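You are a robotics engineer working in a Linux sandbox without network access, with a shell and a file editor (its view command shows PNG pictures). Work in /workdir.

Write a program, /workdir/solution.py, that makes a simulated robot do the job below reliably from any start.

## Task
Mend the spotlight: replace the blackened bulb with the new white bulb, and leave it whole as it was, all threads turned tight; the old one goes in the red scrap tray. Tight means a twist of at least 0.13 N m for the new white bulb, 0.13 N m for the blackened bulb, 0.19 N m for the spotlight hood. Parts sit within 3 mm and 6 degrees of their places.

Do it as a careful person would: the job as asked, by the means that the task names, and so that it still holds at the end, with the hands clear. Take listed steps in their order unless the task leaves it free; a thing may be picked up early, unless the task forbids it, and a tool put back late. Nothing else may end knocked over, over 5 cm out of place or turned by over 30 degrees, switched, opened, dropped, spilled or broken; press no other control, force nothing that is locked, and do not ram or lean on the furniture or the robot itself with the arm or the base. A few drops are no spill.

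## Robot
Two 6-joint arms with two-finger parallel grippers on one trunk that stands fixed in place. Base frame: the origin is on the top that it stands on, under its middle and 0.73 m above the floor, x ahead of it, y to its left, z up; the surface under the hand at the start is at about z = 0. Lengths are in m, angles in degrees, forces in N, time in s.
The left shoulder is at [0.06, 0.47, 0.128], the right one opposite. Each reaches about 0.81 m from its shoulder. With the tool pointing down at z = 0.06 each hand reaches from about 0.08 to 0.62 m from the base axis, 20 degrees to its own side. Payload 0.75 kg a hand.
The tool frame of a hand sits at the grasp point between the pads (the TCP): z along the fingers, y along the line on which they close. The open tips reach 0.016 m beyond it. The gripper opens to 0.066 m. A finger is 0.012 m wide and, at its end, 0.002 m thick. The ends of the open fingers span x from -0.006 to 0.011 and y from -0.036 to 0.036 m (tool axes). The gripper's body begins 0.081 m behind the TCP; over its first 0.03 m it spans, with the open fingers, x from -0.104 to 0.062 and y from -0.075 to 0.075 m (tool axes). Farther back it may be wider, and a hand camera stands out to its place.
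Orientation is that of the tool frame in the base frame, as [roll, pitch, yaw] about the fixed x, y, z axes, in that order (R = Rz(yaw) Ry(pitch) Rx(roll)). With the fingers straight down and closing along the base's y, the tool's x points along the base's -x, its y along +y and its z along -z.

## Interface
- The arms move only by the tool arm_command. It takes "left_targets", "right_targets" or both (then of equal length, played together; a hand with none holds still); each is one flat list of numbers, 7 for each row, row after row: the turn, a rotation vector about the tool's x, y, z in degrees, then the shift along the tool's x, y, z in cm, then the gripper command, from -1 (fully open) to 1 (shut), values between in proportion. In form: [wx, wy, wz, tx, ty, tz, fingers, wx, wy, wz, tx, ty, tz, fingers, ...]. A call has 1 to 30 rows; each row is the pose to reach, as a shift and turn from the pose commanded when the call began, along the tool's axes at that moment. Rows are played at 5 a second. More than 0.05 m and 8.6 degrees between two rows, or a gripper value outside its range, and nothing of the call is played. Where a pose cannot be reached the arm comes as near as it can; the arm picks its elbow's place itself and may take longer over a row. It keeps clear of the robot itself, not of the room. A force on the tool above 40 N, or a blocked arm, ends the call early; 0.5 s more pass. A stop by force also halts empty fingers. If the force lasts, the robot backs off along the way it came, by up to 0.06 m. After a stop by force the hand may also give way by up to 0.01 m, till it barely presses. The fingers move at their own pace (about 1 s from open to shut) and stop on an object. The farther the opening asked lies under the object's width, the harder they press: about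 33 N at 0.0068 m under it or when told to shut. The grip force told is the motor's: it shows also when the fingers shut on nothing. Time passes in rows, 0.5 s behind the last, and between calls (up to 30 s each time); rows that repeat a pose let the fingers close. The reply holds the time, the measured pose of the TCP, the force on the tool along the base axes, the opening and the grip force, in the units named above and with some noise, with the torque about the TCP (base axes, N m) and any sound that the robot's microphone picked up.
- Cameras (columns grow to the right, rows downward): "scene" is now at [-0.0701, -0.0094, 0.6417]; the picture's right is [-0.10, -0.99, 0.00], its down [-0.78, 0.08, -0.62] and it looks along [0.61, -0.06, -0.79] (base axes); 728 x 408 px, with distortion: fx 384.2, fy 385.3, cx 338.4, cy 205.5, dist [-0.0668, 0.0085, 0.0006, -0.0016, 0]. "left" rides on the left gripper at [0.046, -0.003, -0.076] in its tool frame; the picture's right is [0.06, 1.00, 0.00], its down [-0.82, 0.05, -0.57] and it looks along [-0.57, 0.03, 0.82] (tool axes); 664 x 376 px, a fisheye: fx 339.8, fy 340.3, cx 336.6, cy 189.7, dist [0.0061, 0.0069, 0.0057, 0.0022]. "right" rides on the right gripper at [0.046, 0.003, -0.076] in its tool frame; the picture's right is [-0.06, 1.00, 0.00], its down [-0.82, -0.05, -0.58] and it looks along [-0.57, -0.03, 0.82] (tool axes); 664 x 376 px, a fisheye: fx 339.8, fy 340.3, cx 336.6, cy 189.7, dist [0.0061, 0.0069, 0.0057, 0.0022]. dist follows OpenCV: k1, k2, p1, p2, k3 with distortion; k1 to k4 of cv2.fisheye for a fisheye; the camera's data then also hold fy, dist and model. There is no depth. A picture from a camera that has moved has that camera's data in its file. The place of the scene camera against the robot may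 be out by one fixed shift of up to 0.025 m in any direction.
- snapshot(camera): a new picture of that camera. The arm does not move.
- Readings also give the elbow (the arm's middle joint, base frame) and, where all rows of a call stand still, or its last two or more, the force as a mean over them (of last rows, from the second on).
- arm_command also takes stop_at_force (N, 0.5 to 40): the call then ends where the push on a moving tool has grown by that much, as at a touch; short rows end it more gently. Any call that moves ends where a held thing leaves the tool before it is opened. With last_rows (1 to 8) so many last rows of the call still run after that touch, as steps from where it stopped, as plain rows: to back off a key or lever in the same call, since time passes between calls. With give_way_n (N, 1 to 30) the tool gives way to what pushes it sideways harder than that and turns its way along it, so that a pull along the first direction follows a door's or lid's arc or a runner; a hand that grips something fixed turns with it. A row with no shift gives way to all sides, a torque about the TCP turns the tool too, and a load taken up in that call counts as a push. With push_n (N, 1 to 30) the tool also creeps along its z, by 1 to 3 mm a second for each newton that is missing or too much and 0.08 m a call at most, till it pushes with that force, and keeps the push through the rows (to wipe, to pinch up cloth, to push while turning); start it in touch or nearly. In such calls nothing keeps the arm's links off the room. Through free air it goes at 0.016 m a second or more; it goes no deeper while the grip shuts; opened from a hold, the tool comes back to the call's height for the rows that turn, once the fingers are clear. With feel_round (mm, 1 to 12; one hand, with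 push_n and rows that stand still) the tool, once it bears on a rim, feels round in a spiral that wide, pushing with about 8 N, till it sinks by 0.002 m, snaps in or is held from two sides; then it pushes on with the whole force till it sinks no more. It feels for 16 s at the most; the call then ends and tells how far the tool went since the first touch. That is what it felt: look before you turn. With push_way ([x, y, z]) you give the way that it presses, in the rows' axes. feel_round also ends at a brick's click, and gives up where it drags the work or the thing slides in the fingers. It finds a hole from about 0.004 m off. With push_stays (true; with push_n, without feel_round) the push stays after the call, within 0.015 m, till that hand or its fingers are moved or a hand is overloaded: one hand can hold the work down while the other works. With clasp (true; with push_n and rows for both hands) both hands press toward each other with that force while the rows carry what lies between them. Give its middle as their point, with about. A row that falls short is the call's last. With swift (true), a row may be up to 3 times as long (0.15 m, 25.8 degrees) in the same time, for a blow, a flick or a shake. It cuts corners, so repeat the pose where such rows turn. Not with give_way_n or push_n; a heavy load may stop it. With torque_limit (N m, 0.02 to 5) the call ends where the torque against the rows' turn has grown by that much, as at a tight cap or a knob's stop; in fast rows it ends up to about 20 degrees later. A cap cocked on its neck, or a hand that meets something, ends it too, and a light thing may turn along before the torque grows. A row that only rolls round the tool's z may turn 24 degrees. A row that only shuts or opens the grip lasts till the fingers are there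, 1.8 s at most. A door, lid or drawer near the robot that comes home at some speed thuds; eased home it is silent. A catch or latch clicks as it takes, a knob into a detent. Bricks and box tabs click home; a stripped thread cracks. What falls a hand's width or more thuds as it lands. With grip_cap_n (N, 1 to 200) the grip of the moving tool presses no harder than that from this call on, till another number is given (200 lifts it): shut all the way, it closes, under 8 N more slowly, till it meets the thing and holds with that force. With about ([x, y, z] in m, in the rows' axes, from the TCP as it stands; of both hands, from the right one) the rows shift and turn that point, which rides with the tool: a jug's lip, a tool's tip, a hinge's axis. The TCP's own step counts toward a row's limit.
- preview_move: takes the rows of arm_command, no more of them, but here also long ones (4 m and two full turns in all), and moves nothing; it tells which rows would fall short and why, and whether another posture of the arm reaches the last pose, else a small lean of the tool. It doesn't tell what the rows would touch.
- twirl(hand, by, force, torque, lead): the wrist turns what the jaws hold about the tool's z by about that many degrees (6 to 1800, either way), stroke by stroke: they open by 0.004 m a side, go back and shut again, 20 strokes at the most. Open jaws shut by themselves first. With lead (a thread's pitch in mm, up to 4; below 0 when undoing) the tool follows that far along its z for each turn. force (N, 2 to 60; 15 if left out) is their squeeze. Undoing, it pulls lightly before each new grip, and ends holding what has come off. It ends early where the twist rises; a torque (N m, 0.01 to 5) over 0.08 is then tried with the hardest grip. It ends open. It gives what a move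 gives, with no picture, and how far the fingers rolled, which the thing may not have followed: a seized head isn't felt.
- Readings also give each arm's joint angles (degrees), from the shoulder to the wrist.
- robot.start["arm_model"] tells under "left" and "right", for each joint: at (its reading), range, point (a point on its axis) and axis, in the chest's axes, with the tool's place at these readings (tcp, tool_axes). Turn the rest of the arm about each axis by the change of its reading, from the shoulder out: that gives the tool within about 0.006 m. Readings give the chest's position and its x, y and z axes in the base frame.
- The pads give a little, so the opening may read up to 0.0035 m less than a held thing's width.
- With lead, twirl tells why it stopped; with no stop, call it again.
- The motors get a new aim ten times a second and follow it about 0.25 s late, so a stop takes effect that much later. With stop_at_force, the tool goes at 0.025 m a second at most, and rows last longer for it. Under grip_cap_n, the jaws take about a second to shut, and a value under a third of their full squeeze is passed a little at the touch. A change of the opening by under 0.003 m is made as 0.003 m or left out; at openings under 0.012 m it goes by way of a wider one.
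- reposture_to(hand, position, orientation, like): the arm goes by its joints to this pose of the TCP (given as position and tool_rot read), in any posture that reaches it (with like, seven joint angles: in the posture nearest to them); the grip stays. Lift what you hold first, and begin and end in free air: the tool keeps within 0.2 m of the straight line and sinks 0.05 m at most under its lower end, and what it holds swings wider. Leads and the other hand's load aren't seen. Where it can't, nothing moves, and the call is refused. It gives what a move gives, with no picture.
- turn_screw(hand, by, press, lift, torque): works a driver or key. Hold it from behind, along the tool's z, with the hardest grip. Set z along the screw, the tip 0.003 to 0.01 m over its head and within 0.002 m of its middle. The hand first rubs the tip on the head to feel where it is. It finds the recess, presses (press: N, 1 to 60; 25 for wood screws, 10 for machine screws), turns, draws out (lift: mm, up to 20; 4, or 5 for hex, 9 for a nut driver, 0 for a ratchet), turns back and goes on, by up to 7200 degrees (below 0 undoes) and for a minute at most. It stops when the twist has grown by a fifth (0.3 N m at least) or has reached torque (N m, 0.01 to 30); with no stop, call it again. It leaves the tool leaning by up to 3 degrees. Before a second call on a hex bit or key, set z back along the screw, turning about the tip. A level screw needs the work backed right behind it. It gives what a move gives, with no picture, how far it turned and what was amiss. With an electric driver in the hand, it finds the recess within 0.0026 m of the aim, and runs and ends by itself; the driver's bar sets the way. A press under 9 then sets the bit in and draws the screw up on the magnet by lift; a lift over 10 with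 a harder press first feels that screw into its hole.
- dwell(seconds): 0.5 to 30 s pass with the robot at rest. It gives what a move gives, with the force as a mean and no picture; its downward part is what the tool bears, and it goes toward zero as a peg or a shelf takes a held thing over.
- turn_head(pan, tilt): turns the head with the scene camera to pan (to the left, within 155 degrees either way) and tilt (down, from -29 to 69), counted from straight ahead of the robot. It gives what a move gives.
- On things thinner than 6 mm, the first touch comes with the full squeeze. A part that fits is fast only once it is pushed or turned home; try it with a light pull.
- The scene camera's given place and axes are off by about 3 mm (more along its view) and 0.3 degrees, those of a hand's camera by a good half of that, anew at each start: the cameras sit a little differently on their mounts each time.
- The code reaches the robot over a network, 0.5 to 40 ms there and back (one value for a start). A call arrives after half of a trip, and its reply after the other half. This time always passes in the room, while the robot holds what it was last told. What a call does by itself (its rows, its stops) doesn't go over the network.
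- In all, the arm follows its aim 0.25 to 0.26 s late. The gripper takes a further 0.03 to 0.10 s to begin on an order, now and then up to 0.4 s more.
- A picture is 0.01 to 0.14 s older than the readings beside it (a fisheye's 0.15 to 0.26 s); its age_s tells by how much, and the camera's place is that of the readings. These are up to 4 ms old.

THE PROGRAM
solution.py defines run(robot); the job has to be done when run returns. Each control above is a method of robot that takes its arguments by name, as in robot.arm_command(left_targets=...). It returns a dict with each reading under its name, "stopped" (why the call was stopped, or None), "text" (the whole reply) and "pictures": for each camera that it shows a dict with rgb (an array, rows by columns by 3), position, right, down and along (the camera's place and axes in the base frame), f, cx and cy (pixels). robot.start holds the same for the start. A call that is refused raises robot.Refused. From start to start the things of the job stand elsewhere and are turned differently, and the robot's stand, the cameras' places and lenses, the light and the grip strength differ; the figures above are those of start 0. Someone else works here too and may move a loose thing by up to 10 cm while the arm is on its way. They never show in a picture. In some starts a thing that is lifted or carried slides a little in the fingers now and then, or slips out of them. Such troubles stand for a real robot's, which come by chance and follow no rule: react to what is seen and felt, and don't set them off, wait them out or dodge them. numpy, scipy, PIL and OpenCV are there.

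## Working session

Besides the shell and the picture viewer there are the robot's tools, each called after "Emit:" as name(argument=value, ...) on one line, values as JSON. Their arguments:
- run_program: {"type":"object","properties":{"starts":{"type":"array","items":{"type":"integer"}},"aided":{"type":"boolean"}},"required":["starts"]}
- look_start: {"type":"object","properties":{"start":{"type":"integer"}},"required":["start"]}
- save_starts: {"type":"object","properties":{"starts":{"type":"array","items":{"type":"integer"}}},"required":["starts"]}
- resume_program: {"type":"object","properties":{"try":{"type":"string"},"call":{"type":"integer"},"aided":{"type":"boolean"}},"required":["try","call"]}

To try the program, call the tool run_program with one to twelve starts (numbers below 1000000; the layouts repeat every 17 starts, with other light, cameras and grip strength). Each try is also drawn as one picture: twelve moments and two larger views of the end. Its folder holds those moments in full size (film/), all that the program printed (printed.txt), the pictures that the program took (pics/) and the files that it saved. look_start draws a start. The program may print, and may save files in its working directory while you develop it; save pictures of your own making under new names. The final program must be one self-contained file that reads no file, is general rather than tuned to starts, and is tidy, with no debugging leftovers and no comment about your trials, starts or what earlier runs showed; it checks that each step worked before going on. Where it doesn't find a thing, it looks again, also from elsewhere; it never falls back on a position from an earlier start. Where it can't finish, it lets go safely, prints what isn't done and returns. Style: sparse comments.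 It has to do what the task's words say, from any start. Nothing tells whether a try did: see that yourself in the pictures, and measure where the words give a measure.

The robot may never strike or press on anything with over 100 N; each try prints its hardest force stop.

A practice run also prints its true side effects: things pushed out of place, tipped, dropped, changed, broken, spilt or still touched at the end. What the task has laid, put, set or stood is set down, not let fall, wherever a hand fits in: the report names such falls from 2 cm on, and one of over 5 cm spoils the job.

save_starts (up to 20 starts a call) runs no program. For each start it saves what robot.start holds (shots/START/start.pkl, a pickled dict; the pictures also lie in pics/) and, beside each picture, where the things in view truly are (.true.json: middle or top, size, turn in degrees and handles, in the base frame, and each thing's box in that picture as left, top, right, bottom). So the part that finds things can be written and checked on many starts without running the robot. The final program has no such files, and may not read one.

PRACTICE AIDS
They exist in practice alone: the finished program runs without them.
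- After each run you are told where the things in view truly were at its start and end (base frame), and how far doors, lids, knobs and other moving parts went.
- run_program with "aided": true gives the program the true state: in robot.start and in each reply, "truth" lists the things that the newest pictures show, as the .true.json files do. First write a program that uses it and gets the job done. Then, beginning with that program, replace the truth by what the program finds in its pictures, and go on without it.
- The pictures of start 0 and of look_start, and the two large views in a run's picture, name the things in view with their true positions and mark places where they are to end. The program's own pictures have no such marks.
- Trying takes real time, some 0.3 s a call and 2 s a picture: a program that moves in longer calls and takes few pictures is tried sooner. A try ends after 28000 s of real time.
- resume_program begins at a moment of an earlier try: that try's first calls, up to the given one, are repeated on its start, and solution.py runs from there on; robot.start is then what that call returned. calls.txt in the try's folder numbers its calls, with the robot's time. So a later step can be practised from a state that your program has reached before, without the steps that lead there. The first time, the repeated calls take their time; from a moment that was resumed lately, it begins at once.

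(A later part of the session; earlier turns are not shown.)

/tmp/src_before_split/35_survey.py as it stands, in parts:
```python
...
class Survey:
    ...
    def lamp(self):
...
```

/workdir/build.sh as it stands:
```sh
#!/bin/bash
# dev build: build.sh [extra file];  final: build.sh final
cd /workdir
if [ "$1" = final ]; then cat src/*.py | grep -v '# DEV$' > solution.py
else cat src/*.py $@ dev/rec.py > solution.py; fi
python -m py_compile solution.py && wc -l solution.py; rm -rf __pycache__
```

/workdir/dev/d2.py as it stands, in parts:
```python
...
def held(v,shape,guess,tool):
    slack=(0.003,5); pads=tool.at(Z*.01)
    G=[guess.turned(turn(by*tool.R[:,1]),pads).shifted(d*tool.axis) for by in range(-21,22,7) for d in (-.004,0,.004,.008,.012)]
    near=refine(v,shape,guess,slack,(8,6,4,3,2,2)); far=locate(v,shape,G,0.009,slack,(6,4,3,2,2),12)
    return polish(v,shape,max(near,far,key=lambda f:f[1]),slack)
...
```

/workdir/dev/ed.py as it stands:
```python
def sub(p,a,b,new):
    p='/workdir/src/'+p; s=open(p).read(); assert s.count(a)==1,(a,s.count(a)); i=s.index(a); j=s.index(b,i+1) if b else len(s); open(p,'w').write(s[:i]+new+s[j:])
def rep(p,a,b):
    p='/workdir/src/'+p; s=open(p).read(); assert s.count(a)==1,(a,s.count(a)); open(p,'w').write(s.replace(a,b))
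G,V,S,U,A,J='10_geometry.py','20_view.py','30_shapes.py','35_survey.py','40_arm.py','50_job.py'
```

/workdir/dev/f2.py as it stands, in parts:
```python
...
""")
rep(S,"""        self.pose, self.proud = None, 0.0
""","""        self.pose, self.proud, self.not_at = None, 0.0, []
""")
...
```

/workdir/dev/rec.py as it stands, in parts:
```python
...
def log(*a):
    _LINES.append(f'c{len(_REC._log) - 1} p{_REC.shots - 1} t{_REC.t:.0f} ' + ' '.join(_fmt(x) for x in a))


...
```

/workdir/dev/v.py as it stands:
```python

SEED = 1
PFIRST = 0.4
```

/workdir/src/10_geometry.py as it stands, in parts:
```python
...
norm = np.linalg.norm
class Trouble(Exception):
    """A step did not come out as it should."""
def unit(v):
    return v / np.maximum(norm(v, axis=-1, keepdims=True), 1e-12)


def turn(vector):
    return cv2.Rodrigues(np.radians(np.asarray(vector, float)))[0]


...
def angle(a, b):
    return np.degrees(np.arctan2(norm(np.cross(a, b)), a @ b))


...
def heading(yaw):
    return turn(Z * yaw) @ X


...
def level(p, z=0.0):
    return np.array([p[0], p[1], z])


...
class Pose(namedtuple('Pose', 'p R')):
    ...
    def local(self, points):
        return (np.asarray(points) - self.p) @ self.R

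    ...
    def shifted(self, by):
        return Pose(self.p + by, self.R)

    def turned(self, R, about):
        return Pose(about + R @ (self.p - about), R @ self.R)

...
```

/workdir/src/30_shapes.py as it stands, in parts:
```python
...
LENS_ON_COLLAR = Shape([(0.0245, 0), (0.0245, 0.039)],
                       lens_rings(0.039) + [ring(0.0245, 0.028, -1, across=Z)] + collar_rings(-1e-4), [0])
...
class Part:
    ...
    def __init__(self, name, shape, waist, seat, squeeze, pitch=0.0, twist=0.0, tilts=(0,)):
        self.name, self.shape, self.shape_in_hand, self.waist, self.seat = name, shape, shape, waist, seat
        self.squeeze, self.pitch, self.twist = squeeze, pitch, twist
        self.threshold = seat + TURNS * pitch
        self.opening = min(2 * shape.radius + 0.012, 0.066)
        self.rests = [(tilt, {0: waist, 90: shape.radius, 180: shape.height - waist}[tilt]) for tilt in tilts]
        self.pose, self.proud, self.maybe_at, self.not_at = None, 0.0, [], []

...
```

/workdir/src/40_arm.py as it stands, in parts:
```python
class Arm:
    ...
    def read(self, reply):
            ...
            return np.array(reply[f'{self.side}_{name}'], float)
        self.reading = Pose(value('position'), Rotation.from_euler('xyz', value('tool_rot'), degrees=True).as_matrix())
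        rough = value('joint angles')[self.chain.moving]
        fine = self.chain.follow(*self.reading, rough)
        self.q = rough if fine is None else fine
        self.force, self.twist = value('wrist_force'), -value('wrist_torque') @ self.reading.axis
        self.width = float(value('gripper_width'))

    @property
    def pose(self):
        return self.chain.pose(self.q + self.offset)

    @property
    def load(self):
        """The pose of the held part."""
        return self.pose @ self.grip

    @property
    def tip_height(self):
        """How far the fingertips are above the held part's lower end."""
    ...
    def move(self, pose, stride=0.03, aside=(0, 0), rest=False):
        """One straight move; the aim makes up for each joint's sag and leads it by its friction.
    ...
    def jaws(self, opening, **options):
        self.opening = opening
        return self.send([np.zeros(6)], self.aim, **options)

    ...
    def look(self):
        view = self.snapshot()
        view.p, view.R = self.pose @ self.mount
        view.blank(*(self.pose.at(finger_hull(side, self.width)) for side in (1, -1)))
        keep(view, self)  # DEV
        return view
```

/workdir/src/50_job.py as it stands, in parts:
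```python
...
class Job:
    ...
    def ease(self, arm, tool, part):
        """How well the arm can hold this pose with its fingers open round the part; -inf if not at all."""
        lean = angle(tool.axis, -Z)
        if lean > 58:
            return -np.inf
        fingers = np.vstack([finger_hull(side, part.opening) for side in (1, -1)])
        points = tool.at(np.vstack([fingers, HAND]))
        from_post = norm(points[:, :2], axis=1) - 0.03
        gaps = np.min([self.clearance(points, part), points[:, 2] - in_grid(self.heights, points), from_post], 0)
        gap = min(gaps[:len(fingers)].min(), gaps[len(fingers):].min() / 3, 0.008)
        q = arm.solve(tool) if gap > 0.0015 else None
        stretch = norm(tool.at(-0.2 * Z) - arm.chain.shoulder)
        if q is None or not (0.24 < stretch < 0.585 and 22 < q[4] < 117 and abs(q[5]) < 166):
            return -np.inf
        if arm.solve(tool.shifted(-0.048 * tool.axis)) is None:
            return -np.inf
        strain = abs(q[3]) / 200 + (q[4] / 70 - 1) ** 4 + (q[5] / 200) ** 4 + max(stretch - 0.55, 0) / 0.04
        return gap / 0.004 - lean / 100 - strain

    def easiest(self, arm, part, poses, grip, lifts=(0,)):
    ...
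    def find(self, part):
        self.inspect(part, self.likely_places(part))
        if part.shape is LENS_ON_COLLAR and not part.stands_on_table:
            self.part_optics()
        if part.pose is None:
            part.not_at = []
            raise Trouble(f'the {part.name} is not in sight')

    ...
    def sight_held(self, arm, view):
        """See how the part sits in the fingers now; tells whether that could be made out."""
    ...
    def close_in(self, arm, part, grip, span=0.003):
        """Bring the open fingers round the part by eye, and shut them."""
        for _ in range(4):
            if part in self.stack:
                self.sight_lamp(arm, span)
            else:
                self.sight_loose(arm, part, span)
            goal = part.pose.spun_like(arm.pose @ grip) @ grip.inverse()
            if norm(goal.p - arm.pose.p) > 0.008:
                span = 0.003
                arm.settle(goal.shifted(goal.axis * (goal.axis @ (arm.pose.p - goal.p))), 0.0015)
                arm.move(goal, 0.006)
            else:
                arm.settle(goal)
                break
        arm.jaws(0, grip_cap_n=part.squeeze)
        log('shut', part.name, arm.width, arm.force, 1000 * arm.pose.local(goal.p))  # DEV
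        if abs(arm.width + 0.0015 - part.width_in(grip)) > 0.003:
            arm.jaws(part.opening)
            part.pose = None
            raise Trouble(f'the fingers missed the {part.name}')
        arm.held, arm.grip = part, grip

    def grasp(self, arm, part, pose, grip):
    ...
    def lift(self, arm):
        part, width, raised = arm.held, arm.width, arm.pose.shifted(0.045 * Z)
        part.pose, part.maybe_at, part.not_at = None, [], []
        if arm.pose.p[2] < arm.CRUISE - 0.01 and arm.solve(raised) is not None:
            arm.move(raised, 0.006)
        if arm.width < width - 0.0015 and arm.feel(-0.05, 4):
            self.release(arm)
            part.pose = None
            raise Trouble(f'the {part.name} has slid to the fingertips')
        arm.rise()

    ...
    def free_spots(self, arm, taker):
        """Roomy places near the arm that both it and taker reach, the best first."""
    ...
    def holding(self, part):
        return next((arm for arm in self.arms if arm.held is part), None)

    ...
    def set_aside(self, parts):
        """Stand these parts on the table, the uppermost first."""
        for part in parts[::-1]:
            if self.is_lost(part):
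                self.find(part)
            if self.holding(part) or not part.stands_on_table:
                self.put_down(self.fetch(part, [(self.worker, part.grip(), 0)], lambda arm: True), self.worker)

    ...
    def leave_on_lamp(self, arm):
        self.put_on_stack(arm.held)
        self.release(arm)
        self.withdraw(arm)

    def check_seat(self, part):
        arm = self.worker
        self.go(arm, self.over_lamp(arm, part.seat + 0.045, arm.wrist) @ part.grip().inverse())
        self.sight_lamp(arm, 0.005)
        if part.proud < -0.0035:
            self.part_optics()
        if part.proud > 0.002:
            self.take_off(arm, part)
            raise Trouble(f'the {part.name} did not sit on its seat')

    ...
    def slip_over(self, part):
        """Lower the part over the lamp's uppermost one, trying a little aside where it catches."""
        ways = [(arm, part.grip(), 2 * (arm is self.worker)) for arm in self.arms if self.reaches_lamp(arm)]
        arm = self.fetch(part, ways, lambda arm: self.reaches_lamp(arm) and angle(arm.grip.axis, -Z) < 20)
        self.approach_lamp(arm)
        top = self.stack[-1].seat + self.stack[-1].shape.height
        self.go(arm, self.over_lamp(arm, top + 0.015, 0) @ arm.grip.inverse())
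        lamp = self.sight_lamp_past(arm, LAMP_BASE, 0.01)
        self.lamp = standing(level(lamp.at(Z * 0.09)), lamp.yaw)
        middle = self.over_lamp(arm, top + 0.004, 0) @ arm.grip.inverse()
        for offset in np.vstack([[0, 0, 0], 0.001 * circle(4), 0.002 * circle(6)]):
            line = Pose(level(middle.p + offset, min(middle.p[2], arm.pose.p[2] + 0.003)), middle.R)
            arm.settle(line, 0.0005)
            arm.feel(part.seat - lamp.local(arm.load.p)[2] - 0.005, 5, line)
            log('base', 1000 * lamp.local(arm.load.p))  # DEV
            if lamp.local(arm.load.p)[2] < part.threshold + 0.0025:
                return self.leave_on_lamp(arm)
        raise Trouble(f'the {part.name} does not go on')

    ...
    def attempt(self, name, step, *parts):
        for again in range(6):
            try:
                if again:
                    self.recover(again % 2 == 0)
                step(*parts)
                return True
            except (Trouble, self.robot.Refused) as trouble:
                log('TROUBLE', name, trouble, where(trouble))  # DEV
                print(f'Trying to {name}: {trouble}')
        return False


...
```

View /workdir/pics/a.png

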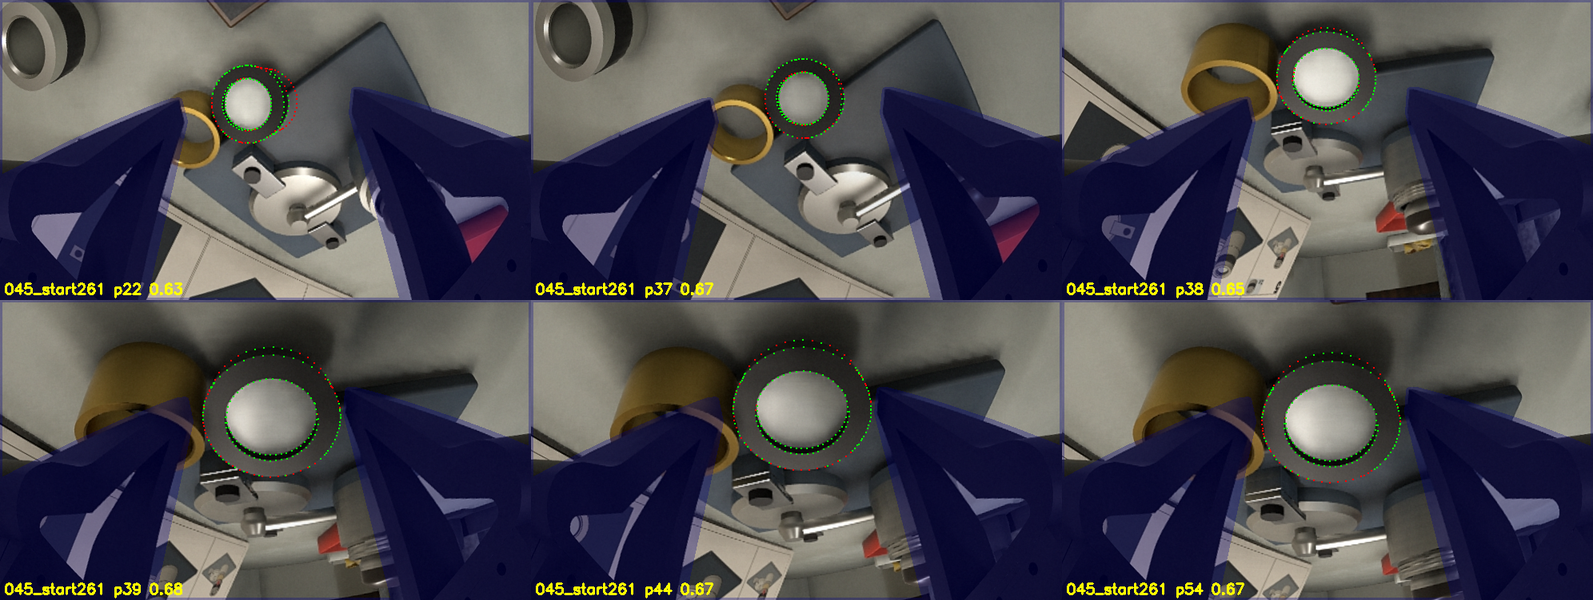

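```bash
cd /workdir && python - <<'E'
import glob,collections
C=collections.defaultdict(collections.Counter); odd=[]
for f in sorted(glob.glob('runs/0[34]*/log.txt')):
    if int(f[5:8])<32: continue
    L=open(f).read().splitlines(); wr=False
    for i,l in enumerate(L):
        w=l.split()
        if len(w)>4 and w[3]=='roll': wr=(w[4]=='2' and float(w[6])>.27)
        elif 'lamp+' in l and wr:
            name='hood' if 'hood' in l else 'bulb'; k=6 if name=='hood' else 7
            C[name][float(w[k])]+=1; wr=False
            if float(w[k])>0.8: odd.append((f[5:-8],l))
for n in C: print(n,sorted(C[n].items()))
for o in odd: print(*o)
E
cd dev; python fits.py 045_start406:56 57 58 59 cols=2 scale=1.1
```

```text
bulb [(-1.5, 53), (-0.75, 19)]
hood [(-1.5, 1), (-0.75, 10), (0.0, 40), (0.75, 12), (1.5, 4), (2.25, 1)]
032_start61 c563 p56 t685 lamp+ hood 0.7854 1.5 [281.1 -34.   88. ] -3.275 0.5242
037_start70 c513 p51 t622 lamp+ hood 0.7647 1.5 [149.3 -27.5  89.2] 6.086 0.5235
039_start76 c645 p72 t804 lamp+ hood 0.8108 1.5 [220.3 -76.5  85.5] -16.85 0.0966
045_start406 c774 p57 t850 lamp+ hood 0.7432 2.25 [177.6 -59.   89. ] 17.99 0.4268
045_start407 c493 p52 t635 lamp+ hood 0.7966 1.5 [254.5  -9.3  89.8] 8.309 0.6106
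```

View /workdir/pics/a.png

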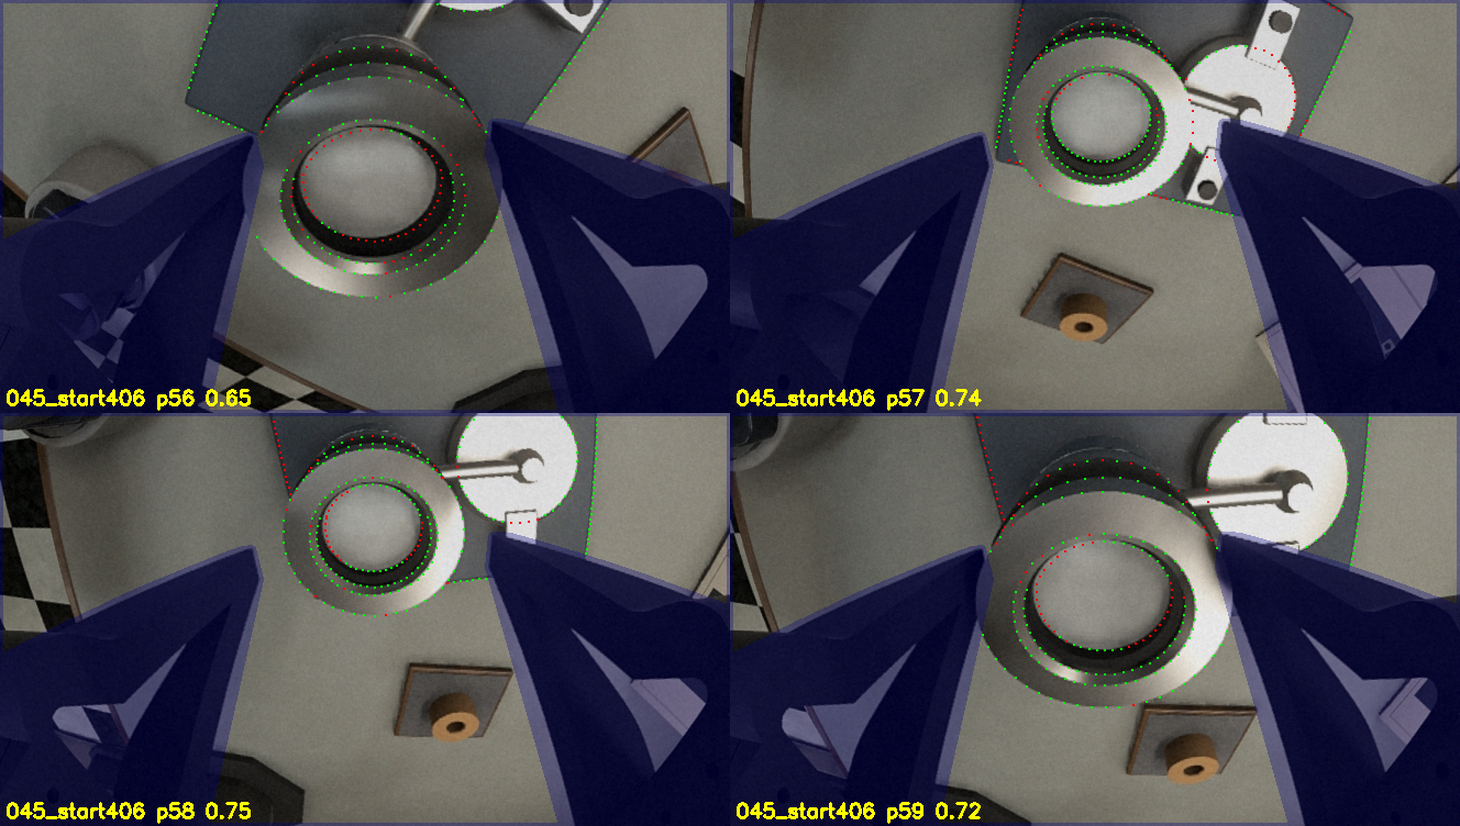

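```bash
cd /workdir/dev && python - <<'E'
from ed import *
rep(J,"if part.proud > 0.002:","if part.proud > 0.0027:")
rep(J,'''            log('base', 1000 * lamp.local(arm.load.p))  # DEV
            if lamp.local(arm.load.p)[2] < part.threshold + 0.0025:
                return self.leave_on_lamp(arm)
''','''            if abs(lamp.local(arm.load.p)[2] - part.threshold) > 0.002:
                self.sight_held(arm, arm.look())
            log('base', 1000 * lamp.local(arm.load.p))  # DEV
            if lamp.local(arm.load.p)[2] < part.threshold + 0.0025:
                return self.leave_on_lamp(arm)
''')
rep(S,'''    @property
    def stands_on_table(self):
        return self.pose is not None and self.pose.p[2] < 0.012 and angle(self.pose.axis, Z) < 5
''','''    def stands_on_table(self, tilt):
        return self.pose is not None and self.pose.p[2] < 0.014 and angle(self.pose.axis, Z) < tilt
''')
rep(J,"LENS_ON_COLLAR and not part.stands_on_table:","LENS_ON_COLLAR and not part.stands_on_table(5):")
rep(J,"self.holding(part) or not part.stands_on_table:","self.holding(part) or not part.stands_on_table(35):")
rep(J,"for again in range(6):","for again in range(8):")
rep(S,"self.pose, self.proud, self.maybe_at, self.not_at = None, 0.0, [], []","self.pose, self.proud = None, 0.0\n        self.maybe_at, self.not_at, self.missed_along = [], [], []")
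rep(J,"part.pose, part.maybe_at, part.not_at = None, [], []","part.pose, part.maybe_at, part.not_at, part.missed_along = None, [], [], []")
rep(J,'''            part.pose = None
            raise Trouble(f'the fingers missed the {part.name}')
''','''            part.pose = None
            part.missed_along.append(arm.pose.R[:, 1])
            raise Trouble(f'the fingers missed the {part.name}')
''')
rep(J,'''        return gap / 0.004 - lean / 100 - strain
''','''        return gap / 0.004 - lean / 100 - strain - sum(2 * (way @ tool.R[:, 1]) ** 4 for way in part.missed_along)
''')
E
cat > lensdrop.py <<'E'

# dev: lose the lens-on-collar from carrying height
_lift = Job.lift
_HD = {}
def _losing_lift(self, arm):
    if not _HD:
        _HD['rng'] = rng = np.random.default_rng(int(abs(self.robot.start['left_position'][0]) * 1e4) + SEED)
        _HD['n'] = 1 if rng.random() < PFIRST else 2
    rng = _HD['rng']
    _lift(self, arm)
    if arm.held.shape is LENS_ON_COLLAR:
        _HD['n'] -= 1
        if _HD['n'] == 0:
            over = norm(level(arm.pose.p - self.lamp.p)) < 0.03
            to = next(self.free_spots(arm, arm)) if over else self.lamp.p
            try:
                arm.move(arm.pose.turned(turn(heading(rng.uniform(0, 360)) * rng.uniform(3, 20)), arm.pose.p).shifted(unit(level(to - arm.pose.p)) * rng.uniform(0.01, 0.1)))
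            except Trouble:
                pass
            log('INJECT drop', over, arm.pose.p - self.lamp.p, angle(arm.pose.axis, -Z))
            arm.jaws(0.066); self.robot.dwell(seconds=1); arm.jaws(0)
            raise Trouble('drop')
Job.lift = _losing_lift
E
printf '\nSEED = 1\nPFIRST = 0.65\n' > v.py; cd ..; ./build.sh dev/v.py dev/lensdrop.py
```

```text
1739 solution.py
```

Emit:
run_program(starts=[408,409,410,411,412,413,414,415,416,417,418,419], aided=true)

```text
start 408: the program ran to its end; ended at 768 s after 577 calls; force stops 0; side effects: none; picture: runs/046_start408/film.png
truly, at the start (base frame, m): swivel spotlight middle [0.333, -0.043, 0.034], turned -86.0 degrees; frosted lens middle [0.288, -0.046, 0.099], turned -86.0 degrees; new white bulb middle [0.183, -0.178, 0.019], turned -165.0 degrees; spotlight hood middle [0.288, -0.046, 0.086], turned -86.0 degrees; dud tray top [0.21, 0.185, 0.004], turned -92.0 degrees; bulb board middle [0.242, -0.212, 0.015], turned -88.0 degrees; red scrap tray middle [0.21, 0.185, 0.015], turned -92.0 degrees; leaflet middle [0.56, 0.01, 0.133], turned -91.0 degrees
truly, at the end (base frame, m): swivel spotlight middle [0.331, -0.046, 0.034], turned -84.0 degrees; frosted lens middle [0.286, -0.05, 0.099], turned -120.0 degrees; new white bulb middle [0.286, -0.05, 0.058], turned -178.0 degrees; spotlight hood middle [0.286, -0.05, 0.086], turned -112.0 degrees; blackened bulb middle [0.211, 0.202, 0.019], turned -16.0 degrees; dud tray top [0.211, 0.186, 0.004], turned -92.0 degrees; yellow napkin middle [0.287, 0.592, 0.023], its own corners [[0.274, 0.602, 0.007], [0.323, 0.527, 0.005], [0.292, 0.556, 0.046], [0.3, 0.644, 0.005]], 15% lying open; white linen tub middle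 [0.3, 0.595, 0.015], turned -90.0 degrees; bulb board middle [0.242, -0.212, 0.015], turned -88.0 degrees; red scrap tray middle [0.211, 0.186, 0.015], turned -92.0 degrees
Trying to take off the lens and collar: drop
Trying to put the collar and lens back: the lens has come off its collar
Trying to screw the hood on: the hood is not where it was

start 409: the program ran to its end; ended at 776 s after 538 calls; force stops 0; side effects: none; picture: runs/046_start409/film.png
truly, at the start (base frame, m): swivel spotlight middle [0.165, -0.058, 0.034], turned -90.0 degrees; frosted lens middle [0.12, -0.058, 0.099], turned -90.0 degrees; new white bulb middle [0.215, -0.256, 0.018], turned -43.0 degrees; spotlight hood middle [0.12, -0.058, 0.086], turned -90.0 degrees; dud tray top [0.287, 0.208, 0.004], turned -95.0 degrees; red scrap tray middle [0.287, 0.208, 0.015], turned -95.0 degrees; bulb board middle [0.271, -0.258, 0.015], turned -74.0 degrees; leaflet middle [0.56, 0.023, 0.133], turned -106.0 degrees
truly, at the end (base frame, m): swivel spotlight middle [0.164, -0.058, 0.034], turned -90.0 degrees; reflector collar middle [0.119, -0.059, 0.082], turned -46.0 degrees; frosted lens middle [0.119, -0.059, 0.099], turned -48.0 degrees; spotlight hood middle [0.119, -0.058, 0.086], turned 14.0 degrees; blackened bulb middle [0.283, 0.224, 0.019], turned -79.0 degrees; dud tray top [0.287, 0.208, 0.004], turned -95.0 degrees; yellow napkin middle [0.287, 0.592, 0.023], its own corners [[0.274, 0.602, 0.007], [0.323, 0.527, 0.005], [0.292, 0.556, 0.046], [0.3, 0.644, 0.005]], 15% lying open; white linen tub middle [0.3, 0.595, 0.015], turned -90.0 degrees; bulb board middle [0.271, -0.258, 0.015], turned -74.0 degrees; red scrap tray middle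 [0.287, 0.208, 0.015], turned -95.0 degrees
Trying to take off the hood: the hood has slipped out of the fingers
Trying to take off the lens and collar: drop

start 410: the program ran to its end; ended at 697 s after 531 calls; force stops 0; side effects: none; picture: runs/046_start410/film.png
truly, at the start (base frame, m): swivel spotlight middle [0.2, -0.02, 0.034], turned -86.0 degrees; frosted lens middle [0.155, -0.023, 0.099], turned -86.0 degrees; new white bulb middle [0.295, -0.182, 0.018], turned -96.0 degrees; spotlight hood middle [0.155, -0.023, 0.086], turned -86.0 degrees; dud tray top [0.234, 0.191, 0.004], turned -59.0 degrees; red scrap tray middle [0.234, 0.191, 0.015], turned -59.0 degrees; bulb board middle [0.278, -0.238, 0.015], turned -115.0 degrees; leaflet middle [0.512, 0.008, 0.133], turned -90.0 degrees
truly, at the end (base frame, m): swivel spotlight middle [0.199, -0.021, 0.034], turned -85.0 degrees; frosted lens middle [0.155, -0.024, 0.099], turned -93.0 degrees; spotlight hood middle [0.154, -0.024, 0.086], turned -114.0 degrees; blackened bulb middle [0.25, 0.214, 0.019], turned -123.0 degrees; dud tray top [0.234, 0.191, 0.004], turned -59.0 degrees; yellow napkin middle [0.287, 0.592, 0.023], its own corners [[0.274, 0.602, 0.007], [0.323, 0.527, 0.005], [0.292, 0.556, 0.046], [0.3, 0.644, 0.005]], 15% lying open; white linen tub middle [0.3, 0.595, 0.015], turned -90.0 degrees; bulb board middle [0.278, -0.238, 0.015], turned -115.0 degrees; red scrap tray middle [0.234, 0.191, 0.015], turned -59.0 degrees
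Trying to put the collar and lens back: drop

start 411: the program ran to its end; ended at 713 s after 456 calls; force stops 1, the hardest at 44 N; side effects: none; picture: runs/046_start411/film.png
truly, at the start (base frame, m): swivel spotlight middle [0.349, -0.057, 0.034], turned -103.0 degrees; frosted lens middle [0.305, -0.047, 0.099], turned -103.0 degrees; new white bulb middle [0.283, -0.248, 0.023], turned -151.0 degrees; spotlight hood middle [0.305, -0.047, 0.086], turned -103.0 degrees; dud tray top [0.201, 0.15, 0.004], turned -59.0 degrees; bulb board middle [0.257, -0.228, 0.015], turned -79.0 degrees; red scrap tray middle [0.201, 0.15, 0.015], turned -59.0 degrees; leaflet middle [0.602, -0.034, 0.133], turned -90.0 degrees
truly, at the end (base frame, m): swivel spotlight middle [0.349, -0.058, 0.034], turned -103.0 degrees; reflector collar middle [0.249, -0.119, 0.022], turned 90.0 degrees; frosted lens middle [0.186, -0.175, 0.009], turned -2.0 degrees; new white bulb middle [0.282, -0.246, 0.023], turned 178.0 degrees; spotlight hood middle [0.149, -0.1, 0.026], turned -94.0 degrees; blackened bulb middle [0.305, -0.048, 0.058], turned -103.0 degrees; dud tray top [0.201, 0.15, 0.004], turned -59.0 degrees; yellow napkin middle [0.287, 0.592, 0.023], its own corners [[0.274, 0.602, 0.007], [0.323, 0.527, 0.005], [0.292, 0.556, 0.046], [0.3, 0.644, 0.005]], 15% lying open; white linen tub middle [0.3, 0.595, 0.015], turned -90.0 degrees; bulb board middle [0.257, -0.229, 0.015], turned -79.0 degrees; red scrap tray middle [0.201, 0.15, 0.015], turned -59.0 degrees
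Trying to take off the lens and collar: drop
Trying to take off the lens and collar: the lens has come off its collar
Trying to take off the lens and collar: the collar is not where it was
Trying to take off the lens and collar: the fingers missed the collar
Trying to take off the lens and collar: the fingers missed the collar
Trying to take off the lens and collar: the right arm was stopped: stopped in row 9 (right hand): the force on the tool passed its limit at 44 N (the readings are from after the stop); the commanded pose is now the measured one
Trying to take off the lens and collar: the collar cannot be taken
Trying to take off the lens and collar: the fingers missed the collar
Not done: take off the lens and collar, put the blackened bulb in the tray, screw the new bulb in, put the collar and lens back, screw the hood on, clear the hands

start 412: the program ran to its end; ended at 695 s after 552 calls; force stops 0; side effects: none; picture: runs/046_start412/film.png
truly, at the start (base frame, m): swivel spotlight middle [0.16, 0.169, 0.034], turned -112.0 degrees; frosted lens middle [0.118, 0.186, 0.099], turned -112.0 degrees; new white bulb middle [0.289, -0.043, 0.023], turned 82.0 degrees; spotlight hood middle [0.118, 0.186, 0.086], turned -112.0 degrees; dud tray top [0.272, 0.414, 0.004], turned -72.0 degrees; red scrap tray middle [0.272, 0.414, 0.015], turned -72.0 degrees; leaflet middle [0.523, 0.055, 0.133], turned -96.0 degrees
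truly, at the end (base frame, m): swivel spotlight middle [0.159, 0.17, 0.034], turned -113.0 degrees; frosted lens middle [0.118, 0.187, 0.099], turned -152.0 degrees; spotlight hood middle [0.118, 0.187, 0.086], turned -103.0 degrees; blackened bulb middle [0.272, 0.423, 0.019], turned -80.0 degrees; dud tray top [0.271, 0.414, 0.004], turned -72.0 degrees; red scrap tray middle [0.271, 0.414, 0.015], turned -72.0 degrees; yellow napkin middle [0.287, 0.792, 0.023], its own corners [[0.274, 0.802, 0.007], [0.323, 0.727, 0.005], [0.292, 0.756, 0.046], [0.3, 0.844, 0.005]], 15% lying open; white linen tub middle [0.3, 0.795, 0.015], turned -90.0 degrees
Trying to put the collar and lens back: drop

start 413: the program ran to its end; ended at 998 s after 741 calls; force stops 2, the hardest at 48 N; side effects: none; picture: runs/046_start413/film.png
truly, at the start (base frame, m): swivel spotlight middle [0.311, -0.023, 0.034], turned -96.0 degrees; frosted lens middle [0.266, -0.019, 0.099], turned -96.0 degrees; new white bulb middle [0.301, -0.199, 0.015], turned -110.0 degrees; spotlight hood middle [0.266, -0.019, 0.086], turned -96.0 degrees; dud tray top [0.288, 0.179, 0.004], turned -70.0 degrees; red scrap tray middle [0.288, 0.179, 0.015], turned -70.0 degrees; bulb board middle [0.208, -0.236, 0.015], turned -69.0 degrees; leaflet middle [0.573, -0.023, 0.133], turned -99.0 degrees
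truly, at the end (base frame, m): swivel spotlight middle [0.308, -0.026, 0.034], turned -94.0 degrees; reflector collar middle [0.263, -0.022, 0.082], turned -147.0 degrees; frosted lens middle [0.263, -0.023, 0.099], turned -49.0 degrees; spotlight hood middle [0.263, -0.023, 0.086], turned -108.0 degrees; blackened bulb middle [0.284, 0.176, 0.019], turned -37.0 degrees; dud tray top [0.288, 0.179, 0.004], turned -70.0 degrees; yellow napkin middle [0.287, 0.592, 0.023], its own corners [[0.274, 0.602, 0.007], [0.323, 0.527, 0.005], [0.292, 0.556, 0.046], [0.3, 0.644, 0.005]], 15% lying open; white linen tub middle [0.3, 0.595, 0.015], turned -90.0 degrees; bulb board middle [0.208, -0.235, 0.015], turned -69.0 degrees; red scrap tray middle [0.288, 0.179, 0.015], turned -70.0 degrees
Trying to take off the lens and collar: drop
Trying to take off the lens and collar: the lens has come off its collar
Trying to take off the lens and collar: the right arm was stopped: stopped in row 9 (right hand): the force on the tool passed its limit at 41 N (the readings are from after the stop); the commanded pose is now the measured one
Trying to take off the lens and collar: the right arm was stopped: stopped in row 1 (right hand): the force on the tool passed its limit at 48 N (the readings are from after the stop); the commanded pose is now the measured one
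Trying to take off the lens and collar: the collar cannot be taken

start 414: the program ran to its end; ended at 693 s after 534 calls; force stops 0; side effects: none; picture: runs/046_start414/film.png
truly, at the start (base frame, m): swivel spotlight middle [0.302, -0.016, 0.034], turned -95.0 degrees; frosted lens middle [0.257, -0.012, 0.099], turned -95.0 degrees; new white bulb middle [0.173, -0.197, 0.018], turned 19.0 degrees; spotlight hood middle [0.257, -0.012, 0.086], turned -95.0 degrees; dud tray top [0.25, 0.246, 0.004], turned -110.0 degrees; bulb board middle [0.225, -0.187, 0.015], turned -99.0 degrees; red scrap tray middle [0.25, 0.246, 0.015], turned -110.0 degrees; leaflet middle [0.529, 0.015, 0.133], turned -89.0 degrees
truly, at the end (base frame, m): swivel spotlight middle [0.301, -0.018, 0.034], turned -94.0 degrees; frosted lens middle [0.256, -0.014, 0.099], turned -179.0 degrees; spotlight hood middle [0.256, -0.014, 0.086], turned -113.0 degrees; blackened bulb middle [0.261, 0.283, 0.019], turned -127.0 degrees; dud tray top [0.25, 0.246, 0.004], turned -110.0 degrees; yellow napkin middle [0.237, 0.642, 0.023], its own corners [[0.224, 0.652, 0.007], [0.273, 0.577, 0.005], [0.242, 0.606, 0.046], [0.25, 0.694, 0.005]], 15% lying open; white linen tub middle [0.25, 0.645, 0.015], turned -90.0 degrees; red scrap tray middle [0.25, 0.246, 0.015], turned -110.0 degrees; bulb board middle [0.225, -0.187, 0.015], turned -99.0 degrees
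Trying to put the collar and lens back: drop

start 415: the program ran to its end; ended at 566 s after 360 calls; force stops 0; side effects: none; picture: runs/046_start415/film.png
truly, at the start (base frame, m): swivel spotlight middle [0.157, 0.077, 0.034], turned -89.0 degrees; frosted lens middle [0.112, 0.076, 0.099], turned -89.0 degrees; new white bulb middle [0.285, -0.097, 0.023], turned 48.0 degrees; spotlight hood middle [0.112, 0.076, 0.086], turned -89.0 degrees; dud tray top [0.277, 0.296, 0.004], turned -81.0 degrees; red scrap tray middle [0.277, 0.296, 0.015], turned -81.0 degrees; yellow napkin middle [0.287, 0.692, 0.023], its own corners [[0.274, 0.702, 0.007], [0.323, 0.627, 0.005], [0.292, 0.656, 0.046], [0.3, 0.744, 0.005]], 15% lying open; white linen tub middle [0.3, 0.695, 0.015], turned -90.0 degrees; bulb board middle [0.278, -0.136, 0.015], turned -108.0 degrees
truly, at the end (base frame, m): swivel spotlight middle [0.156, 0.078, 0.034], turned -89.0 degrees; reflector collar middle [0.295, -0.473, 0.025], turned 150.0 degrees; frosted lens middle [0.25, 0.005, 0.018], turned -175.0 degrees; new white bulb middle [0.285, -0.097, 0.023], turned 48.0 degrees; spotlight hood middle [0.06, 0.244, 0.026], turned 170.0 degrees; blackened bulb middle [0.111, 0.078, 0.058], turned -89.0 degrees; dud tray top [0.277, 0.296, 0.004], turned -81.0 degrees; red scrap tray middle [0.277, 0.296, 0.015], turned -81.0 degrees; yellow napkin middle [0.287, 0.692, 0.023], its own corners [[0.274, 0.702, 0.007], [0.323, 0.627, 0.005], [0.292, 0.656, 0.046], [0.3, 0.744, 0.005]], 15% lying open; white linen tub middle [0.3, 0.695, 0.015], turned -90.0 degrees; bulb board middle [0.278, -0.136, 0.015], turned -108.0 degrees
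Trying to take off the lens and collar: drop
Trying to take off the lens and collar: the lens has come off its collar
Trying to take off the lens and collar: there is no room to put the collar down
Trying to take off the lens and collar: there is no room to put the collar down
Trying to take off the lens and collar: there is no room to put the collar down
Trying to take off the lens and collar: there is no room to put the collar down
Trying to take off the lens and collar: there is no room to put the collar down
Trying to take off the lens and collar: there is no room to put the collar down
Not done: take off the lens and collar, put the blackened bulb in the tray, screw the new bulb in, put the collar and lens back, screw the hood on, clear the hands

start 416: the program ran to its end; ended at 727 s after 578 calls; force stops 0; side effects: none; picture: runs/046_start416/film.png
truly, at the start (base frame, m): swivel spotlight middle [0.27, -0.098, 0.034], turned -107.0 degrees; frosted lens middle [0.227, -0.085, 0.099], turned -107.0 degrees; new white bulb middle [0.243, -0.289, 0.023], turned 81.0 degrees; spotlight hood middle [0.227, -0.085, 0.086], turned -107.0 degrees; dud tray top [0.246, 0.11, 0.004], turned -82.0 degrees; yellow napkin middle [0.287, 0.542, 0.023], its own corners [[0.274, 0.552, 0.007], [0.323, 0.477, 0.005], [0.292, 0.506, 0.046], [0.3, 0.594, 0.005]], 15% lying open; white linen tub middle [0.3, 0.545, 0.015], turned -90.0 degrees; bulb board middle [0.277, -0.283, 0.015], turned -79.0 degrees; leaflet middle [0.539, -0.099, 0.133], turned -81.0 degrees
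truly, at the end (base frame, m): swivel spotlight middle [0.269, -0.099, 0.034], turned -106.0 degrees; frosted lens middle [0.227, -0.086, 0.099], turned -115.0 degrees; new white bulb middle [0.226, -0.086, 0.058], turned 10.0 degrees; spotlight hood middle [0.226, -0.086, 0.086], turned -108.0 degrees; blackened bulb middle [0.226, 0.112, 0.019], turned 9.0 degrees; dud tray top [0.246, 0.11, 0.004], turned -82.0 degrees; yellow napkin middle [0.287, 0.542, 0.023], its own corners [[0.274, 0.552, 0.007], [0.323, 0.477, 0.005], [0.292, 0.506, 0.046], [0.3, 0.594, 0.005]], 15% lying open; white linen tub middle [0.3, 0.545, 0.015], turned -90.0 degrees; bulb board middle [0.277, -0.283, 0.015], turned -79.0 degrees; red scrap tray middle [0.246, 0.11, 0.015], turned -82.0 degrees
Trying to put the collar and lens back: drop

start 417: the program ran to its end; ended at 839 s after 622 calls; force stops 0; side effects: none; picture: runs/046_start417/film.png
truly, at the start (base frame, m): swivel spotlight middle [0.262, 0.09, 0.034], turned -89.0 degrees; frosted lens middle [0.217, 0.089, 0.099], turned -89.0 degrees; new white bulb middle [0.082, -0.048, 0.015], turned 164.0 degrees; spotlight hood middle [0.217, 0.089, 0.086], turned -89.0 degrees; dud tray top [0.162, 0.277, 0.004], turned -113.0 degrees; red scrap tray middle [0.162, 0.277, 0.015], turned -113.0 degrees; leaflet middle [0.496, 0.076, 0.133], turned -91.0 degrees
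truly, at the end (base frame, m): swivel spotlight middle [0.259, 0.094, 0.034], turned -92.0 degrees; frosted lens middle [0.214, 0.096, 0.099], turned -44.0 degrees; spotlight hood middle [0.214, 0.096, 0.086], turned -151.0 degrees; blackened bulb middle [0.138, 0.297, 0.019], turned -55.0 degrees; dud tray top [0.162, 0.277, 0.004], turned -113.0 degrees; yellow napkin middle [0.187, 0.692, 0.023], its own corners [[0.174, 0.702, 0.007], [0.223, 0.627, 0.005], [0.192, 0.656, 0.046], [0.2, 0.744, 0.005]], 15% lying open; red scrap tray middle [0.162, 0.277, 0.015], turned -113.0 degrees; white linen tub middle [0.2, 0.695, 0.015], turned -90.0 degrees
Trying to take off the hood: the hood has slipped out of the fingers
Trying to take off the lens and collar: drop
Trying to take off the lens and collar: the lens has come off its collar
Trying to take off the lens and collar: the left arm was stopped: stopped in row 3 (left hand): the held thing left the tool; the commanded pose is now the measured one

start 418: the program ran to its end; ended at 668 s after 539 calls; force stops 0; side effects: none; picture: runs/046_start418/film.png
truly, at the start (base frame, m): swivel spotlight middle [0.321, -0.035, 0.034], turned -93.0 degrees; frosted lens middle [0.276, -0.032, 0.099], turned -93.0 degrees; new white bulb middle [0.215, -0.262, 0.018], turned 46.0 degrees; spotlight hood middle [0.276, -0.032, 0.086], turned -93.0 degrees; dud tray top [0.291, 0.182, 0.004], turned -121.0 degrees; bulb board middle [0.254, -0.228, 0.015], turned -60.0 degrees; red scrap tray middle [0.291, 0.182, 0.015], turned -121.0 degrees; leaflet middle [0.565, 0.008, 0.133], turned -96.0 degrees
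truly, at the end (base frame, m): swivel spotlight middle [0.319, -0.037, 0.034], turned -92.0 degrees; frosted lens middle [0.274, -0.034, 0.099], turned -14.0 degrees; new white bulb middle [0.274, -0.035, 0.058], turned -76.0 degrees; spotlight hood middle [0.274, -0.035, 0.086], turned -97.0 degrees; blackened bulb middle [0.298, 0.191, 0.019], turned -114.0 degrees; dud tray top [0.291, 0.183, 0.004], turned -121.0 degrees; yellow napkin middle [0.287, 0.592, 0.023], its own corners [[0.274, 0.602, 0.007], [0.323, 0.527, 0.005], [0.292, 0.556, 0.046], [0.3, 0.644, 0.005]], 15% lying open; white linen tub middle [0.3, 0.595, 0.015], turned -90.0 degrees; bulb board middle [0.254, -0.228, 0.015], turned -60.0 degrees; red scrap tray middle [0.291, 0.183, 0.015], turned -121.0 degrees
Trying to take off the lens and collar: drop

start 419: the program ran to its end; ended at 914 s after 602 calls; force stops 0; side effects: none; picture: runs/046_start419/film.png
truly, at the start (base frame, m): swivel spotlight middle [0.201, 0.021, 0.034], turned -69.0 degrees; frosted lens middle [0.159, 0.005, 0.099], turned -69.0 degrees; new white bulb middle [0.278, -0.204, 0.023], turned -124.0 degrees; spotlight hood middle [0.159, 0.005, 0.086], turned -69.0 degrees; dud tray top [0.286, 0.254, 0.004], turned -81.0 degrees; leaflet middle [0.547, -0.1, 0.133], turned -106.0 degrees; bulb board middle [0.243, -0.189, 0.015], turned -56.0 degrees; red scrap tray middle [0.286, 0.254, 0.015], turned -81.0 degrees
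truly, at the end (base frame, m): swivel spotlight middle [0.201, 0.021, 0.034], turned -69.0 degrees; reflector collar middle [0.153, 0.099, 0.023], turned 154.0 degrees; frosted lens middle [0.444, 0.004, 0.009], turned 7.0 degrees; new white bulb middle [0.278, -0.204, 0.023], turned -124.0 degrees; spotlight hood middle [0.094, 0.164, 0.026], turned -90.0 degrees; blackened bulb middle [0.159, 0.005, 0.058], turned -69.0 degrees; dud tray top [0.286, 0.254, 0.004], turned -81.0 degrees; yellow napkin middle [0.287, 0.642, 0.023], its own corners [[0.274, 0.652, 0.007], [0.323, 0.577, 0.005], [0.292, 0.606, 0.046], [0.3, 0.694, 0.005]], 15% lying open; white linen tub middle [0.3, 0.645, 0.015], turned -90.0 degrees; red scrap tray middle [0.286, 0.254, 0.015], turned -81.0 degrees; bulb board middle [0.243, -0.189, 0.015], turned -56.0 degrees
Trying to take off the lens and collar: drop
Trying to take off the lens and collar: the lens has come off its collar
Trying to take off the lens and collar: the lens is not in sight
Trying to take off the lens and collar: the lens is not in sight
Trying to take off the lens and collar: the lens is not in sight
Trying to take off the lens and collar: the lens is not in sight
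Trying to take off the lens and collar: the lens is not in sight
Trying to take off the lens and collar: the lens is not in sight
Not done: take off the lens and collar, put the blackened bulb in the tray, screw the new bulb in, put the collar and lens back, screw the hood on, clear the hands
```

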